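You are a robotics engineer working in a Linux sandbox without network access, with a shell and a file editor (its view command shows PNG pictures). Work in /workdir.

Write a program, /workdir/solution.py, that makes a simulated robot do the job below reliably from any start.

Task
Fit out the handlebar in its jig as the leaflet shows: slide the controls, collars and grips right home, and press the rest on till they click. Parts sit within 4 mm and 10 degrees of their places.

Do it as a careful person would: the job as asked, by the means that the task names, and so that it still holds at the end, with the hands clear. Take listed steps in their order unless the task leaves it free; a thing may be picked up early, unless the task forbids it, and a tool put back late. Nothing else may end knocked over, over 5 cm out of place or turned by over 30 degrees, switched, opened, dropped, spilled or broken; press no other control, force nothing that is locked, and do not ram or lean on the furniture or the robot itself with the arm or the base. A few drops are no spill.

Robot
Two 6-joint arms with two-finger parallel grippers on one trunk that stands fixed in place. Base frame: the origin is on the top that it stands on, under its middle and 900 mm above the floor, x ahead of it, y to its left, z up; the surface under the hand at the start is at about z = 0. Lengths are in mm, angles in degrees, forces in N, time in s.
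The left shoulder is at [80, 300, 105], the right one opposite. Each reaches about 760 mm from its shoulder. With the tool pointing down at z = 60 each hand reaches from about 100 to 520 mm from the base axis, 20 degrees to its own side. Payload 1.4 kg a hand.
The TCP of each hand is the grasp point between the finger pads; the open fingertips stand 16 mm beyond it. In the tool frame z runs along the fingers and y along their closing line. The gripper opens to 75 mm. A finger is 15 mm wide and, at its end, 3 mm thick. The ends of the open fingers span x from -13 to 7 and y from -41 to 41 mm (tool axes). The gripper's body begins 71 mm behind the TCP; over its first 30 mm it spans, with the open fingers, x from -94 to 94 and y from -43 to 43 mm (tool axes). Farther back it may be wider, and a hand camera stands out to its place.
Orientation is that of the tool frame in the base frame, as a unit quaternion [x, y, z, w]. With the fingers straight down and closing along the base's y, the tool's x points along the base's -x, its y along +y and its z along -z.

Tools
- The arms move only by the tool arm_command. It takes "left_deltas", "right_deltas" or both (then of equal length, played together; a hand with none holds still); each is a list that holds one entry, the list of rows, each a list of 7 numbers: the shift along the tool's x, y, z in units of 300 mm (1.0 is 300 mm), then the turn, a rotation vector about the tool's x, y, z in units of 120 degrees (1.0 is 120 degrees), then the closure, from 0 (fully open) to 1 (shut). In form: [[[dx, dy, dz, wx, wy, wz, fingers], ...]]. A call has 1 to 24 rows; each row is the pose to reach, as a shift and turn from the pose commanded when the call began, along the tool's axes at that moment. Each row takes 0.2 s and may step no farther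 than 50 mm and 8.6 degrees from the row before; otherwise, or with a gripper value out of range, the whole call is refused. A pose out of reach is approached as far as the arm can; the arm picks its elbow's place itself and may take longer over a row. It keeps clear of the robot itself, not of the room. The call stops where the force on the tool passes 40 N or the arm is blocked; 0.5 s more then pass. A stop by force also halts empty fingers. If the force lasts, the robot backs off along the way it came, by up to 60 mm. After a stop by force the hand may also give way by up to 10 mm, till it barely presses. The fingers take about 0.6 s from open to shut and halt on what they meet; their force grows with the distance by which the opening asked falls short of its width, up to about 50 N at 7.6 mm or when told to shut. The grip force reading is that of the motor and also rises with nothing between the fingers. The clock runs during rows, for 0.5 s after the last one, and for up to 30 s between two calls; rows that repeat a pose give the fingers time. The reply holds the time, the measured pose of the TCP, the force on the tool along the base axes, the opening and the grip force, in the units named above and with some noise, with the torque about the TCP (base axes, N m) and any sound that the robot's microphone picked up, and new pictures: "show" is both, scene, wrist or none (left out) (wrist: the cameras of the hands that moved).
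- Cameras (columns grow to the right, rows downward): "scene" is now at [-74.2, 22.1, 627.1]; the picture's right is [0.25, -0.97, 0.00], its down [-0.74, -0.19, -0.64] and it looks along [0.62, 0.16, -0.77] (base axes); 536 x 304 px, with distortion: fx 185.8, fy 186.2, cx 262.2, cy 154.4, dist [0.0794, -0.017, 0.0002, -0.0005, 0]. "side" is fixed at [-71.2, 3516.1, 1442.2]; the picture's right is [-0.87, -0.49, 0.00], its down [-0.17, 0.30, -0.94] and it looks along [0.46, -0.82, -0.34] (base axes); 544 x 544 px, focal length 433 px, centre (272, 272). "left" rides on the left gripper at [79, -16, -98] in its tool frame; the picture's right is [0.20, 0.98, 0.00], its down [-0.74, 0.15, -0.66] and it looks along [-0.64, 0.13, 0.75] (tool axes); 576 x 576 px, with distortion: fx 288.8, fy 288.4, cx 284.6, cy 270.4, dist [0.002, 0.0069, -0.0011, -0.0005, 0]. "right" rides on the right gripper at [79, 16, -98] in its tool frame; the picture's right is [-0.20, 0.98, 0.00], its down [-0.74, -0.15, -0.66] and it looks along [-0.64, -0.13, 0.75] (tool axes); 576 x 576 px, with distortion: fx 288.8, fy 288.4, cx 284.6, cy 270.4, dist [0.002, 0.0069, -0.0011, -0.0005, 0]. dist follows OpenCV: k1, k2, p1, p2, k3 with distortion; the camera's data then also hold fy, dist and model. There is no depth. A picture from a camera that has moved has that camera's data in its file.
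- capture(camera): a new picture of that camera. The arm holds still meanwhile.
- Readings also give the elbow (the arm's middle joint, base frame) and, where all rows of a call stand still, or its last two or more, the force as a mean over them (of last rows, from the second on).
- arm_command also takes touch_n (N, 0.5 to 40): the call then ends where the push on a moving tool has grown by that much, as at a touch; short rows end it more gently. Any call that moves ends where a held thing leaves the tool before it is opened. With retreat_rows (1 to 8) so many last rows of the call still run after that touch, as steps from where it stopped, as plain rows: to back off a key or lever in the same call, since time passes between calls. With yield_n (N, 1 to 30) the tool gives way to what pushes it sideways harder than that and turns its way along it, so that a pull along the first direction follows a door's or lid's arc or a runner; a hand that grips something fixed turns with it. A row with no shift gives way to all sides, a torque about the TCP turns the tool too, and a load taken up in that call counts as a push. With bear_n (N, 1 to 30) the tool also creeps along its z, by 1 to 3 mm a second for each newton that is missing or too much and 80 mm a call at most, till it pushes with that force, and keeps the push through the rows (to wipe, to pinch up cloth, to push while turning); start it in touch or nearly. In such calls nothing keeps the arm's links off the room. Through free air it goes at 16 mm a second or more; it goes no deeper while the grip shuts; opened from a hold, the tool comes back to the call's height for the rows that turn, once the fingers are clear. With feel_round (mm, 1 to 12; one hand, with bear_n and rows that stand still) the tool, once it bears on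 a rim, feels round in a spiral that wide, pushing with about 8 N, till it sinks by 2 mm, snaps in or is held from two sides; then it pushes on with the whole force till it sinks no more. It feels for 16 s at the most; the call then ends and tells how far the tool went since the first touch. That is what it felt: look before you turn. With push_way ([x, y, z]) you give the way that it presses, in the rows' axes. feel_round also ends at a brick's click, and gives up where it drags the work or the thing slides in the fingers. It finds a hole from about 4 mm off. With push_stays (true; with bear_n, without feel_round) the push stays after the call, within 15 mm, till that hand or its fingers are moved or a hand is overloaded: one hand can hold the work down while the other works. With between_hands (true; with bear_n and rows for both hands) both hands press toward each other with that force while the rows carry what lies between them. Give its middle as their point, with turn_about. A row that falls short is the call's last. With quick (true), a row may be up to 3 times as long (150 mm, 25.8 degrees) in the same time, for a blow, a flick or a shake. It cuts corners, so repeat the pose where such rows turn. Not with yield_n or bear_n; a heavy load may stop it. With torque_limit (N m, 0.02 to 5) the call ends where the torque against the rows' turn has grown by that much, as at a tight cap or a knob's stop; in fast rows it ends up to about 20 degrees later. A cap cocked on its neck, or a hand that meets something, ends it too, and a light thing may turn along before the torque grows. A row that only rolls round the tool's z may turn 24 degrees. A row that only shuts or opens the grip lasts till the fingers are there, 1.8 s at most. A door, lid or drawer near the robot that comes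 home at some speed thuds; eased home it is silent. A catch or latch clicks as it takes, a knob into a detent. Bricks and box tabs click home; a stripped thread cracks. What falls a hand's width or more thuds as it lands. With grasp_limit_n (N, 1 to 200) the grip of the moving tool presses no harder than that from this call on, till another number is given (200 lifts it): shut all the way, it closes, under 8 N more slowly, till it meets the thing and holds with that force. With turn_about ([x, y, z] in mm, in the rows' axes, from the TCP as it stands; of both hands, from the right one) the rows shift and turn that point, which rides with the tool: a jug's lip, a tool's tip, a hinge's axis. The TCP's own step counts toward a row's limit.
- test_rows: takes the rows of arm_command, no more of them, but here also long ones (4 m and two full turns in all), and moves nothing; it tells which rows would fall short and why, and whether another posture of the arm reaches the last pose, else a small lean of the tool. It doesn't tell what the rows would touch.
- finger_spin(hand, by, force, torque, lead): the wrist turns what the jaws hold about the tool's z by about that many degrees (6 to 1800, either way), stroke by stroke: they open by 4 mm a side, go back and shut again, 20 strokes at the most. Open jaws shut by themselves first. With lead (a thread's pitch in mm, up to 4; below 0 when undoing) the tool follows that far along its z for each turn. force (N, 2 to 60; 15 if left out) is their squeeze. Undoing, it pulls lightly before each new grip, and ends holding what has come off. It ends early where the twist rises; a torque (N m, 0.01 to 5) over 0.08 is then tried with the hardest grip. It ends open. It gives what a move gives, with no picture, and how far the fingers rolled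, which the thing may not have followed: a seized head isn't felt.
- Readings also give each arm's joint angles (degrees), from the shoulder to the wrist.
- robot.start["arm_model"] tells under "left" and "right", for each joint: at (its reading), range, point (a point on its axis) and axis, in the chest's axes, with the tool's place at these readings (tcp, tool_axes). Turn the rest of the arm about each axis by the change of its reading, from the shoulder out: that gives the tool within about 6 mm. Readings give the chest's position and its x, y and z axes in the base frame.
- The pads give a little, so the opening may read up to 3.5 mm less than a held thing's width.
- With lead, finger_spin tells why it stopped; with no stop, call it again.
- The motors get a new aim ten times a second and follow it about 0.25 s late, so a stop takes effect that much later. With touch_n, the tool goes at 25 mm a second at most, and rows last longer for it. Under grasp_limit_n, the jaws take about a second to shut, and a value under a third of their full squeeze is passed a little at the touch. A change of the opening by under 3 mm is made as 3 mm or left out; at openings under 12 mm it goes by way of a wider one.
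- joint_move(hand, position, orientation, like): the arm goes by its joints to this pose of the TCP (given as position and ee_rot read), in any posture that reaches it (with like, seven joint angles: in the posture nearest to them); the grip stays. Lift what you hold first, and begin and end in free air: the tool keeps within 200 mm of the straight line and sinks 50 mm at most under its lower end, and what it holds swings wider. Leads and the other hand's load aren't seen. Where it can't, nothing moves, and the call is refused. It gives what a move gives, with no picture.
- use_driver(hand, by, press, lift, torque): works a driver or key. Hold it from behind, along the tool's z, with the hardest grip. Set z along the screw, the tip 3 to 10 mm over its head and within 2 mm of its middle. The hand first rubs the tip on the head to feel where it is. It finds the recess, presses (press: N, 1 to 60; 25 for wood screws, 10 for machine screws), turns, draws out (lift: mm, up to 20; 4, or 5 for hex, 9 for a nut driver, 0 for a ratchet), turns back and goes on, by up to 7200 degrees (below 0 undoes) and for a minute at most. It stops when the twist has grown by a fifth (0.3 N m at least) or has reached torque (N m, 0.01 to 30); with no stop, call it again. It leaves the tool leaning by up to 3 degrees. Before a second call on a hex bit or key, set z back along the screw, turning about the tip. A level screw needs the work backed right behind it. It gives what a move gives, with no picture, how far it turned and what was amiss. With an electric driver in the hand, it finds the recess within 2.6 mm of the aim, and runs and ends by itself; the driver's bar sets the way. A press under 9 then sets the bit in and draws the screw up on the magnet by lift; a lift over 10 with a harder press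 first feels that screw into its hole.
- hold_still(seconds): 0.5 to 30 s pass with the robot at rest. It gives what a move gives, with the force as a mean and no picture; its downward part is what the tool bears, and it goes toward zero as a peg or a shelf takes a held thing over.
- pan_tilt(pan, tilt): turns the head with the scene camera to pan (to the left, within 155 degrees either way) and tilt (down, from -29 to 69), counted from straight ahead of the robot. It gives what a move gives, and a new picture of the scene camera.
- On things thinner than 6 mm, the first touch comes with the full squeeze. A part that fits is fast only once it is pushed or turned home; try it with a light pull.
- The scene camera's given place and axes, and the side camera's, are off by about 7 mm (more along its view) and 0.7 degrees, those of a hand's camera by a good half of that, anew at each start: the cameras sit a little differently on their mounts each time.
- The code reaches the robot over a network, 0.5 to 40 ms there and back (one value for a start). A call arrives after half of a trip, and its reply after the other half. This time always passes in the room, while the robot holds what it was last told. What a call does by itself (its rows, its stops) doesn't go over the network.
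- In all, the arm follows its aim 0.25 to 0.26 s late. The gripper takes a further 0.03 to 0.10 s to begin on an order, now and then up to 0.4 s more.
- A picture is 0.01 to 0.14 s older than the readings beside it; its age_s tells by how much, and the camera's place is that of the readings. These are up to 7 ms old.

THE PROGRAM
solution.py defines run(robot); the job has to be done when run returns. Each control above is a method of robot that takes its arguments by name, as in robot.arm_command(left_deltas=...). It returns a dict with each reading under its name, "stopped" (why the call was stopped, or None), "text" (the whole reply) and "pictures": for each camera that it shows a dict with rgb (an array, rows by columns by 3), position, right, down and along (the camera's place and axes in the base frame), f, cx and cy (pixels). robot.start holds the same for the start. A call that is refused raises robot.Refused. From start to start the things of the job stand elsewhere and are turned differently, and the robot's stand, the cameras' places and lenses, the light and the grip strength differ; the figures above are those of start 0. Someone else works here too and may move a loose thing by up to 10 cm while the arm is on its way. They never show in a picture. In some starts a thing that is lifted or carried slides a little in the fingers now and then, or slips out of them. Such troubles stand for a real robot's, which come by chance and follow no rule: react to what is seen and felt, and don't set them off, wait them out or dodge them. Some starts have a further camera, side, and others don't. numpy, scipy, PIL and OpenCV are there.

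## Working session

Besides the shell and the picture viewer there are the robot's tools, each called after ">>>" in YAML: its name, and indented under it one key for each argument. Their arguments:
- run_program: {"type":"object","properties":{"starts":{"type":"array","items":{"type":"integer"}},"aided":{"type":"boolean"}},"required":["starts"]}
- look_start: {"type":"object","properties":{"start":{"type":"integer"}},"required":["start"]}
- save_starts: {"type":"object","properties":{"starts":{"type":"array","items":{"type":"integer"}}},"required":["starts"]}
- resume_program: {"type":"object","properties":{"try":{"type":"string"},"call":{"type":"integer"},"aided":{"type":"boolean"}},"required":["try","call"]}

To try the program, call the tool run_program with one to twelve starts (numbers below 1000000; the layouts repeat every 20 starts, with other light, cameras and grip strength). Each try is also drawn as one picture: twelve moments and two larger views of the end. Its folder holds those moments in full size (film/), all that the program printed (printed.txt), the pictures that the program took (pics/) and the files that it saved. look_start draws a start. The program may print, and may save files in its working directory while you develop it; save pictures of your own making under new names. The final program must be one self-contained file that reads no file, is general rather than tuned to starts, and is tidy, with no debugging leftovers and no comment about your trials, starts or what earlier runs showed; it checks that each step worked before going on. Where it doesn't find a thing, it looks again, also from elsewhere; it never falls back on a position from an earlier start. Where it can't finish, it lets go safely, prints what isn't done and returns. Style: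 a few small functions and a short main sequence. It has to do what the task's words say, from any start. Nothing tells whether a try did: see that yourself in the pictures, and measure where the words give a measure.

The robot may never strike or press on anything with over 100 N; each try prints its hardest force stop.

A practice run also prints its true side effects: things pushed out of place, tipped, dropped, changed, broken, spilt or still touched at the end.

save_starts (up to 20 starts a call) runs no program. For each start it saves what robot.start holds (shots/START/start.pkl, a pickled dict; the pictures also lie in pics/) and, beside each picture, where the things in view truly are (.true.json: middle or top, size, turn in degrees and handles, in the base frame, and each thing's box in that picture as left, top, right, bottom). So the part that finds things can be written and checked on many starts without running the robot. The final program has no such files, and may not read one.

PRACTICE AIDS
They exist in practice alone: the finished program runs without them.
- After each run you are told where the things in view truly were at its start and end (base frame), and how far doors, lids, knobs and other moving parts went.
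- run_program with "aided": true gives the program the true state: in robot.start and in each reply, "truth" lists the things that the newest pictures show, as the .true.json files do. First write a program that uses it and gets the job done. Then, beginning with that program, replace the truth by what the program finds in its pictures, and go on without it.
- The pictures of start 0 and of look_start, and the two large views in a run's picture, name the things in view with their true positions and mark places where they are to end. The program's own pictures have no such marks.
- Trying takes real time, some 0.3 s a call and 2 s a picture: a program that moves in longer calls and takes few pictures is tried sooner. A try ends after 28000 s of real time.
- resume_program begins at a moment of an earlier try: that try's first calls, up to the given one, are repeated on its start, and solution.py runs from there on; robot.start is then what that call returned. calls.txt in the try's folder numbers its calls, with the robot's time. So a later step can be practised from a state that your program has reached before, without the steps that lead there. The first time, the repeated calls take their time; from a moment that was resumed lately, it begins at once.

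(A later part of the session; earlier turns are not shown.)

```bash
cd /workdir && export OMP_NUM_THREADS=1 OPENBLAS_NUM_THREADS=1 && ./mk.sh full && python dev/sim.py full 0 2>&1 | grep -E "PLAN|SETBACK|sim s|LIMIT|fitted" | sed 's/  */ /g; s/t None//' | cut -c1-90; ./mk.sh && awk 'length>120' solution.py | wc -l; python -m pyflakes solution.py 2>&1 | head; sed -n 1,200p src/a_geometry.py; cat src/c_picture.py; cp -r src dev/src_v15; cp solution.py dev/solution_v15_clean.py
```

```text
t41 n24 PLAN light switch right  lean 23 yaw [90, 90] 39.8 merit 0.04 
t91 n51 PLAN bell left  lean 15 yaw [-90, -90] 37.2 merit 0.55 
t137 n78 PLAN throttle right  lean 38 yaw [90, 90] 51.4 merit 0.66 
t211 n122 PLAN brake lever left  lean 36 yaw [-90, -90] 58.8 merit 0.00 
t256 n148 PLAN right collar right  lean 20 yaw [90, 90] 31.4 merit 0.44 
t298 n173 PLAN left collar left  lean 30 yaw [-90, -90] 31.4 merit 0.06 
t338 n198 PLAN right grip right  lean 20 yaw [90, 90] 32.6 merit 0.56 
t381 n222 PLAN left grip left  lean 20 yaw [-90, -90] 32.6 merit 0.56 
t419 n245 PLAN right end cap right  lean 18 yaw [90, 90] 31.4 merit 1.50 
t445 n259 PLAN left end cap left  lean 13 yaw [-90, -90] 31.4 merit 1.18 
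t509 n296 PLAN display left  lean 25 yaw [-90, -90] 49.6 merit 1.12 
t561 n323 PLAN cover right  lean 20 yaw [0, 0] 53.8 merit 0.70 
t611 n349 PLAN key right  lean 25 yaw [15, 15] 13.6 merit 0.57 
t670 n378 PLAN lamp left  lean 20 yaw [-90, -90] 32 merit 0.50 
t722 n405 PLAN right signal right  lean 10 yaw [75, 75] 19.2 merit 1.34 
t779 n433 PLAN left signal left  lean 30 yaw [-75, -75] 19.2 merit 0.77 
All parts are fitted.
 t0=time.time(); experiment(R); print('sim s',ROWS[0]*0.2,'calls',N[0],'cpu',time.time()-t
0
python3.13: No module named pyflakes
"""Fits out the handlebar in the leaflet's order.

The world frame is the jig's: origin in the middle of the bar, y along it to the left, z up. Poses are
4 x 4 matrices, lengths are in mm. Things are found by colour in the hand cameras' pictures and then
measured by fitting their outlines; the jig serves as the target that corrects the arms' readings.
"""
from contextlib import suppress
from itertools import product
from operator import itemgetter

import cv2
import numpy as np
from scipy.spatial import cKDTree
from scipy.spatial.transform import Rotation

inv, norm = np.linalg.inv, np.linalg.norm
UP = np.array([0.0, 0.0, 1.0])
RANDOM, FIRST = np.random.default_rng(0), itemgetter(0)


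# ---------------------------------------------------------------- poses

def pose(p=(0, 0, 0), R=np.eye(3)):
    T = np.eye(4)
    T[:3, :3], T[:3, 3] = R, p
    return T


def twist(v):
    """The pose of a shift and a rotation vector."""
    return pose(v[:3], cv2.Rodrigues(np.array(v[3:], float))[0])


def between(A, B):
    """Shift and rotation vector that lead from pose A to pose B, in A's axes."""
    T = inv(A) @ B
    return np.r_[T[:3, 3], Rotation.from_matrix(T[:3, :3]).as_rotvec()]


def turn(axis, degrees):
    return twist(np.r_[0, 0, 0, np.eye(3)["xyz".index(axis)] * np.radians(degrees)])


def heading(T):
    return np.degrees(np.arctan2(T[1, 0], T[0, 0]))


def shifted(T, by):
    return pose(by) @ T


def carry(T, points):
    return np.asarray(points) @ T[:3, :3].T + T[:3, 3]


def unit(v):
    return v / (norm(v, axis=-1, keepdims=True) + 1e-12)


def doubt(mm, degrees):
    """Covariance of a pose from the spreads of its shift and its turn."""
    return np.diag(np.r_[np.ones(3) * mm, np.ones(3) * np.radians(degrees)] ** 2)


def pointing(yaw, lean, roll=0):
    """Fingers down with the camera toward the robot, then leant to the camera's side and turned."""
    return turn("z", yaw) @ turn("x", roll) @ turn("y", 180 - lean)


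# ---------------------------------------------------------------- shapes

def loft(outlines, at=(0, 0, 0), axis="z"):
    """A solid through stacked outlines: its quads, its edges and the two quads that meet at each edge."""
    P = np.roll(np.array(outlines, float), "zxy".index(axis), axis=2) + at
    Q = np.roll(P, -1, axis=1)
    quads = np.stack([P[:-1], Q[:-1], Q[1:], P[1:]], 2)
    n = np.arange(quads[..., 0, 0].size).reshape(quads.shape[:2])
    edges = np.r_[np.stack([P[1:-1], Q[1:-1]], 2), np.stack([P[:-1], P[1:]], 2)]
    sides = np.r_[np.stack([n[:-1], n[1:]], 2), np.stack([np.roll(n, 1, 1), n], 2)]
    return quads.reshape(-1, 4, 3), edges.reshape(-1, 2, 3), sides.reshape(-1, 2)


def lathe(profile, at=(0, 0, 0), axis="z", start=0.0, n=28):
    """A round solid from (radius, height) pairs; a start angle leaves a flat on it."""
    a = np.linspace(start, 2 * np.pi - start, n, endpoint=start > 0)
    return loft([np.c_[r * np.cos(a), r * np.sin(a), np.full(n, h)] for r, h in profile], at, axis)


def oblong(profile, at=(0, 0, 0)):
    """A solid from (half length, half width, height) triples."""
    return loft([[(a, b, h), (-a, b, h), (-a, -b, h), (a, -b, h)] for a, b, h in profile], at)


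def box(x0, x1, half, z0, z1, y=0):
    a = (x1 - x0) / 2
    return oblong([(0, 0, z0), (a, half, z0), (a, half, z1), (0, 0, z1)], (x0 + a, y, 0))


def rounded_box(x0, x1, half, z0, z1, r):
    bend = np.radians([0, 30, 60, 90])
    a = np.concatenate([bend + k * np.pi / 2 for k in range(4)])
    corners = np.repeat([(1, 1), (-1, 1), (-1, -1), (1, -1)], 4, axis=0) * ((x1 - x0) / 2 - r, half - r)
    levels = [(0, 0, z0)] + [(1, r * np.sin(b), z0 + r - r * np.cos(b)) for b in bend]
    levels += [(1, r * np.cos(b), z1 - r + r * np.sin(b)) for b in bend] + [(0, 0, z1)]
    return loft([np.c_[k * corners + s * np.c_[np.cos(a), np.sin(a)], np.full(16, h)] for k, s, h in levels],
                ((x0 + x1) / 2, 0, 0))


def tube(outer, inner, half, flat=np.inf):
    """A tube along y, whose bore may have a flat at its top."""
    a = np.arange(28) * np.pi / 14
    skin, bore = (np.c_[np.minimum(r * np.cos(a), top), r * np.sin(a)] for r, top in ((outer, np.inf), (inner, flat)))
    stations = (bore, -half), (skin, -half), (skin, half), (bore, half), (bore, -half), (skin, -half)
    return loft([np.c_[outline, np.full(28, y)] for outline, y in stations], axis="y")


def dome(r, z0, z1, top):
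    return [(0, z0), (r, z0)] + [(r * np.cos(a), z1 + (top - z1) * np.sin(a)) for a in np.linspace(0, np.pi / 2, 7)]


def rod(path, r):
    """A round rod along level points (x, y, z) that run in y."""
    a = np.arange(12) * np.pi / 6
    stations = [(path[0], 0)] + [(p, r) for p in path] + [(path[-1], 0)]
    return loft([np.c_[z + s * np.cos(a), x + s * np.sin(a), np.full(12, y)] for (x, y, z), s in stations], axis="y")


def dotted(quads):
    """Points about 3 mm apart all over the quads."""
    def dots(a, b, c, d):
        s, t = (np.linspace(0, 1, 2 + int(max(norm(u), norm(v)) / 3)) for u, v in ((b - a, c - d), (d - a, c - b)))
        s, t = s[:, None, None], t[:, None]
        return ((a + s * (b - a)) * (1 - t) + (d + s * (c - d)) * t).reshape(-1, 3)
    points = np.concatenate([dots(*quad) for quad in quads])
    return points[np.unique(np.round(points / 2.5), axis=0, return_index=True)[1]]


class Shape:
    """Solids that form one rigid thing."""

    def __init__(self, *solids):
        starts = np.cumsum([0] + [len(solid[0]) for solid in solids])
        self.quads = np.concatenate([solid[0] for solid in solids])
        self.edges = np.concatenate([solid[1] for solid in solids])
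        self.sides = np.concatenate([solid[2] + start for solid, start in zip(solids, starts)])
        self.normals = unit(np.cross(self.quads[:, 2] - self.quads[:, 0], self.quads[:, 3] - self.quads[:, 1]))
        self.real = (norm(self.normals[self.sides], axis=2) > 0.5).all(1)
        self.real &= norm(self.edges[:, 0] - self.edges[:, 1], axis=1) > 1e-6
        self.sharp = self.normals[self.sides].prod(1).sum(1) < 0.8
        self.skin, self.skins = dotted(self.quads), [dotted(solid[0]) for solid in solids]

    def facing(self, eye):
        return ((eye - self.quads[:, 0]) * self.normals).sum(1) > 1e-6

    def outline(self, eye, step):
        """Points on the rims and sharp edges that face the eye, step radians apart, with their directions."""
        front = self.facing(eye)[self.sides]
        shown = self.real & ((front[:, 0] != front[:, 1]) | (self.sharp & front.all(1)))
        a, b = self.edges[shown, 0], self.edges[shown, 1]
        length = np.cumsum(np.r_[0, norm(unit(a - eye) - unit(b - eye), axis=1)])
        t = np.interp(np.arange(step / 2, length[-1], step), length, np.arange(len(length)))
        a, b, t = a[t.astype(int)], b[t.astype(int)], t[:, None] % 1
        near = t * norm(a - eye, axis=1, keepdims=True) / norm(b - eye, axis=1, keepdims=True)
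        return a + near / (1 - t + near) * (b - a), unit(b - a)


def hidden(points, blockers):
    """Which points lie behind one of the blockers (shape, pose), all in the camera's axes."""
    out, rays = np.zeros(len(points), bool), unit(points)
    for shape, T in blockers:
        front = shape.facing(inv(T)[:3, 3])
        quads, normals = carry(T, shape.quads[front]), shape.normals[front] @ T[:3, :3].T
        middle = unit(quads.sum((0, 1)))
        cone = (unit(quads) @ middle).min(initial=1)
        near = np.flatnonzero(~out & ((rays @ middle >= cone) | (cone < 0.1)))
        behind = points[near] @ normals.T < (normals * quads[:, 0]).sum(1) - 0.15
        for k in range(4):
            behind &= points[near] @ np.cross(quads[:, k], quads[:, (k + 1) % 4]).T <= 0
        out[near] = behind.any(1)
    return out


# ---------------------------------------------------------------- pictures

class Picture:
    """An undistorted picture of a hand camera. Poses and points are in the camera's axes."""

    def __init__(self, shot):
        self.f = np.array([shot["f"], shot.get("fy", shot["f"])])
        self.centre = np.array([shot["cx"], shot["cy"]]) - 0.5
        self.size = shot["rgb"].shape[1::-1]
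        K = np.array([[self.f[0], 0, self.centre[0]], [0, self.f[1], self.centre[1]], [0, 0, 1]])
        maps = cv2.initUndistortRectifyMap(K, np.array(shot.get("dist", np.zeros(5))), None, K, self.size, cv2.CV_32FC1)
        self.rgb = cv2.remap(shot["rgb"], *maps, cv2.INTER_CUBIC, borderMode=cv2.BORDER_REPLICATE)
        tone = cv2.GaussianBlur(np.sqrt(self.rgb.astype(np.float32) + 10), (0, 0), 0.7)
        self.gx, self.gy = cv2.Scharr(tone, -1, 1, 0) / 32, cv2.Scharr(tone, -1, 0, 1) / 32
        xx, yy, xy = (self.gx ** 2).sum(2), (self.gy ** 2).sum(2), (self.gx * self.gy).sum(2)
        grain = np.dstack([xx - yy, 2 * xy]) / (xx + yy + 0.1)[..., None]
        self.grain = {blur: cv2.GaussianBlur(grain, (0, 0), blur) for blur in (4, 2, 1)}

    def project(self, points):
        return points[..., :2] / np.maximum(points[..., 2:], 1e-3) * self.f + self.centre

    def likeness(self, colour, width):
        """How like the colour each pixel is, in patches up to this width. The brightest grey is taken for white."""
        rgb, colour = cv2.GaussianBlur(self.rgb.astype(np.float32), (0, 0), 1) + 8, np.float32(colour)
        rgb /= rgb[rgb.min(2) >= np.percentile(rgb.min(2), 85)].mean(0)
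        value = rgb.max(2)
        tint = ((rgb / value[..., None] - colour / colour.max()) ** 2).sum(2)
        like = np.exp(-tint / 0.07 - np.log(value / colour.max()) ** 2 / 0.3)
        return cv2.morphologyEx(like, cv2.MORPH_TOPHAT, np.ones((width, width)))

    def uncovered(self, blockers):
        """1 for each pixel that shows none of the blockers, else 0."""
        mask = np.ones(self.size[::-1], np.float32)
        for shape, T in blockers:
            quads = carry(T, shape.quads[shape.facing(inv(T)[:3, 3])])
            for quad in np.int32(self.project(quads[(quads[..., 2] > 5).all(1)]).round()):
                cv2.fillConvexPoly(mask, quad, 0)
        return mask

    def visible(self, group, T, others):
        """Outline points of a group of (shape, pose) at T that are in plain view, with the edges' normals."""
        placed, found = [(shape, T @ at) for shape, at in group], []
        for shape, at in placed:
            points, ways = shape.outline(inv(at)[:3, 3], 3.5 / self.f[0])
            found.append(np.c_[carry(at, points), ways @ at[:3, :3].T])
        found = np.concatenate(found)
        pixels = self.project(found[:, :3])
        found = found[(found[:, 2] > 30) & ((pixels > 5) & (pixels < np.subtract(self.size, 6))).all(1)]
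        points, ways = np.hsplit(found[~hidden(found[:, :3], placed + others)], 2)
        along = unit(ways[:, :2] * points[:, 2:] - points[:, :2] * ways[:, 2:])
        return carry(inv(T), points), np.c_[-along[:, 1], along[:, 0]]

    def slopes(self, points, normals, T):
        """How many pixels each point moves along its normal as T shifts and turns."""
        seen = carry(T, points)
        slope = normals * self.f / seen[:, 2:]
        slope = np.c_[slope, -(slope * seen[:, :2]).sum(1) / seen[:, 2]] @ T[:3, :3]
        return np.c_[slope, np.cross(points, slope)]

    def search(self, points, normals, T, spread):
        """The pose within the spread round T at which most points fall on edges of their own direction."""
        keep, root = slice(None, None, 1 + len(points) // 200), np.linalg.cholesky(spread)
        points, (a, b), J = points[keep], normals[keep].T, self.slopes(points, normals, T)[keep] @ root
        moves = np.concatenate([np.tile(np.eye(3)[:, None], (1, len(points), 1)), np.cross(np.eye(3)[:, None], points)])
        moves, best = root.T @ (moves @ T[:3, :3].T).reshape(6, -1), np.zeros((1, 6))
        for blur, jitter, share in ((4, 30, 1.1), (4, 4, 0.5), (2, 2, 0.5), (2, 1, 0.5), (1, 0.7, 0.5), (1, 0.4, 0.5)):
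            steps = np.linalg.cholesky(inv(np.eye(6) / share ** 2 + J.T @ J / len(J) / jitter ** 2))
            tries = np.r_[best, best[RANDOM.integers(len(best), size=1000)] + RANDOM.normal(size=(1000, 6)) @ steps.T]
            pixels = self.project(np.float32(carry(T, points) + (tries @ moves).reshape(len(tries), -1, 3)))
            grain = cv2.remap(self.grain[blur], np.float32(pixels), None, cv2.INTER_LINEAR)
            score = (grain[..., 0] * (a * a - b * b) + grain[..., 1] * 2 * a * b).mean(1) - 0.003 * (tries ** 2).sum(1)
            best = tries[np.argsort(-score)[:60]]
        return T @ twist(root @ best[0])

    def nearest_edges(self, pixels, normals, reach):
        """How far along each normal the likeliest edge lies, and its strength."""
        steps = np.arange(-np.ceil(reach) - 1, np.ceil(reach) + 1.5)
        places = (pixels[:, None] + steps[:, None] * normals[:, None]).astype(np.float32)
        gx, gy = (cv2.remap(g, places, None, cv2.INTER_LINEAR) for g in (self.gx, self.gy))
        a, b = normals.T[..., None, None]
        strength = np.maximum(norm(gx * a + gy * b, axis=2) - norm(gx * b - gy * a, axis=2), 0)
        before, here, after = strength[:, :-2], strength[:, 1:-1], strength[:, 2:]
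        offset = steps[1:-1] + np.clip((before - after) / np.minimum(2 * (before - 2 * here + after), -1e-9), -1, 1)
        merit = ((here >= before) & (here > after)) * np.sqrt(here) * np.exp(-(offset / reach) ** 2)
        best = np.arange(len(pixels)), merit.argmax(1)
        return offset[best], here[best] * (merit[best] > 0)

    def fit(self, group, guess, spread, others):
        """Pose of a rigid group, its covariance, and the share of its outline that the picture bears out."""
        T, prior = guess, inv(spread)
        for stage, reach in enumerate((None, 4, 3, 2, 2, 1.5, 1.5)):
            if stage in (0, 1, 4):
                shown = self.visible(group, T, others)
                if len(shown[0]) >= 12:
                    points, normals = shown
                elif stage == 0:
                    return guess, spread, 0.0
            if reach is None:
                T = self.search(points, normals, T, spread)
                continue
            pixels = self.project(carry(T, points))
            offset, strength = self.nearest_edges(pixels, normals, reach)
            for _ in range(3):
                miss = offset + ((pixels - self.project(carry(T, points))) * normals).sum(1)
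                J = self.slopes(points, normals, T)
                weight = np.minimum(strength / 0.3, 1) / (1 + (3 * miss / reach) ** 2) / 2
                information = prior + J.T @ (J * weight[:, None])
                T = T @ twist(np.linalg.solve(information, J.T @ (weight * miss) + prior @ between(T, guess)))
        return T, inv(information), np.mean((abs(miss) < 1) & (strength > 0.1))
```

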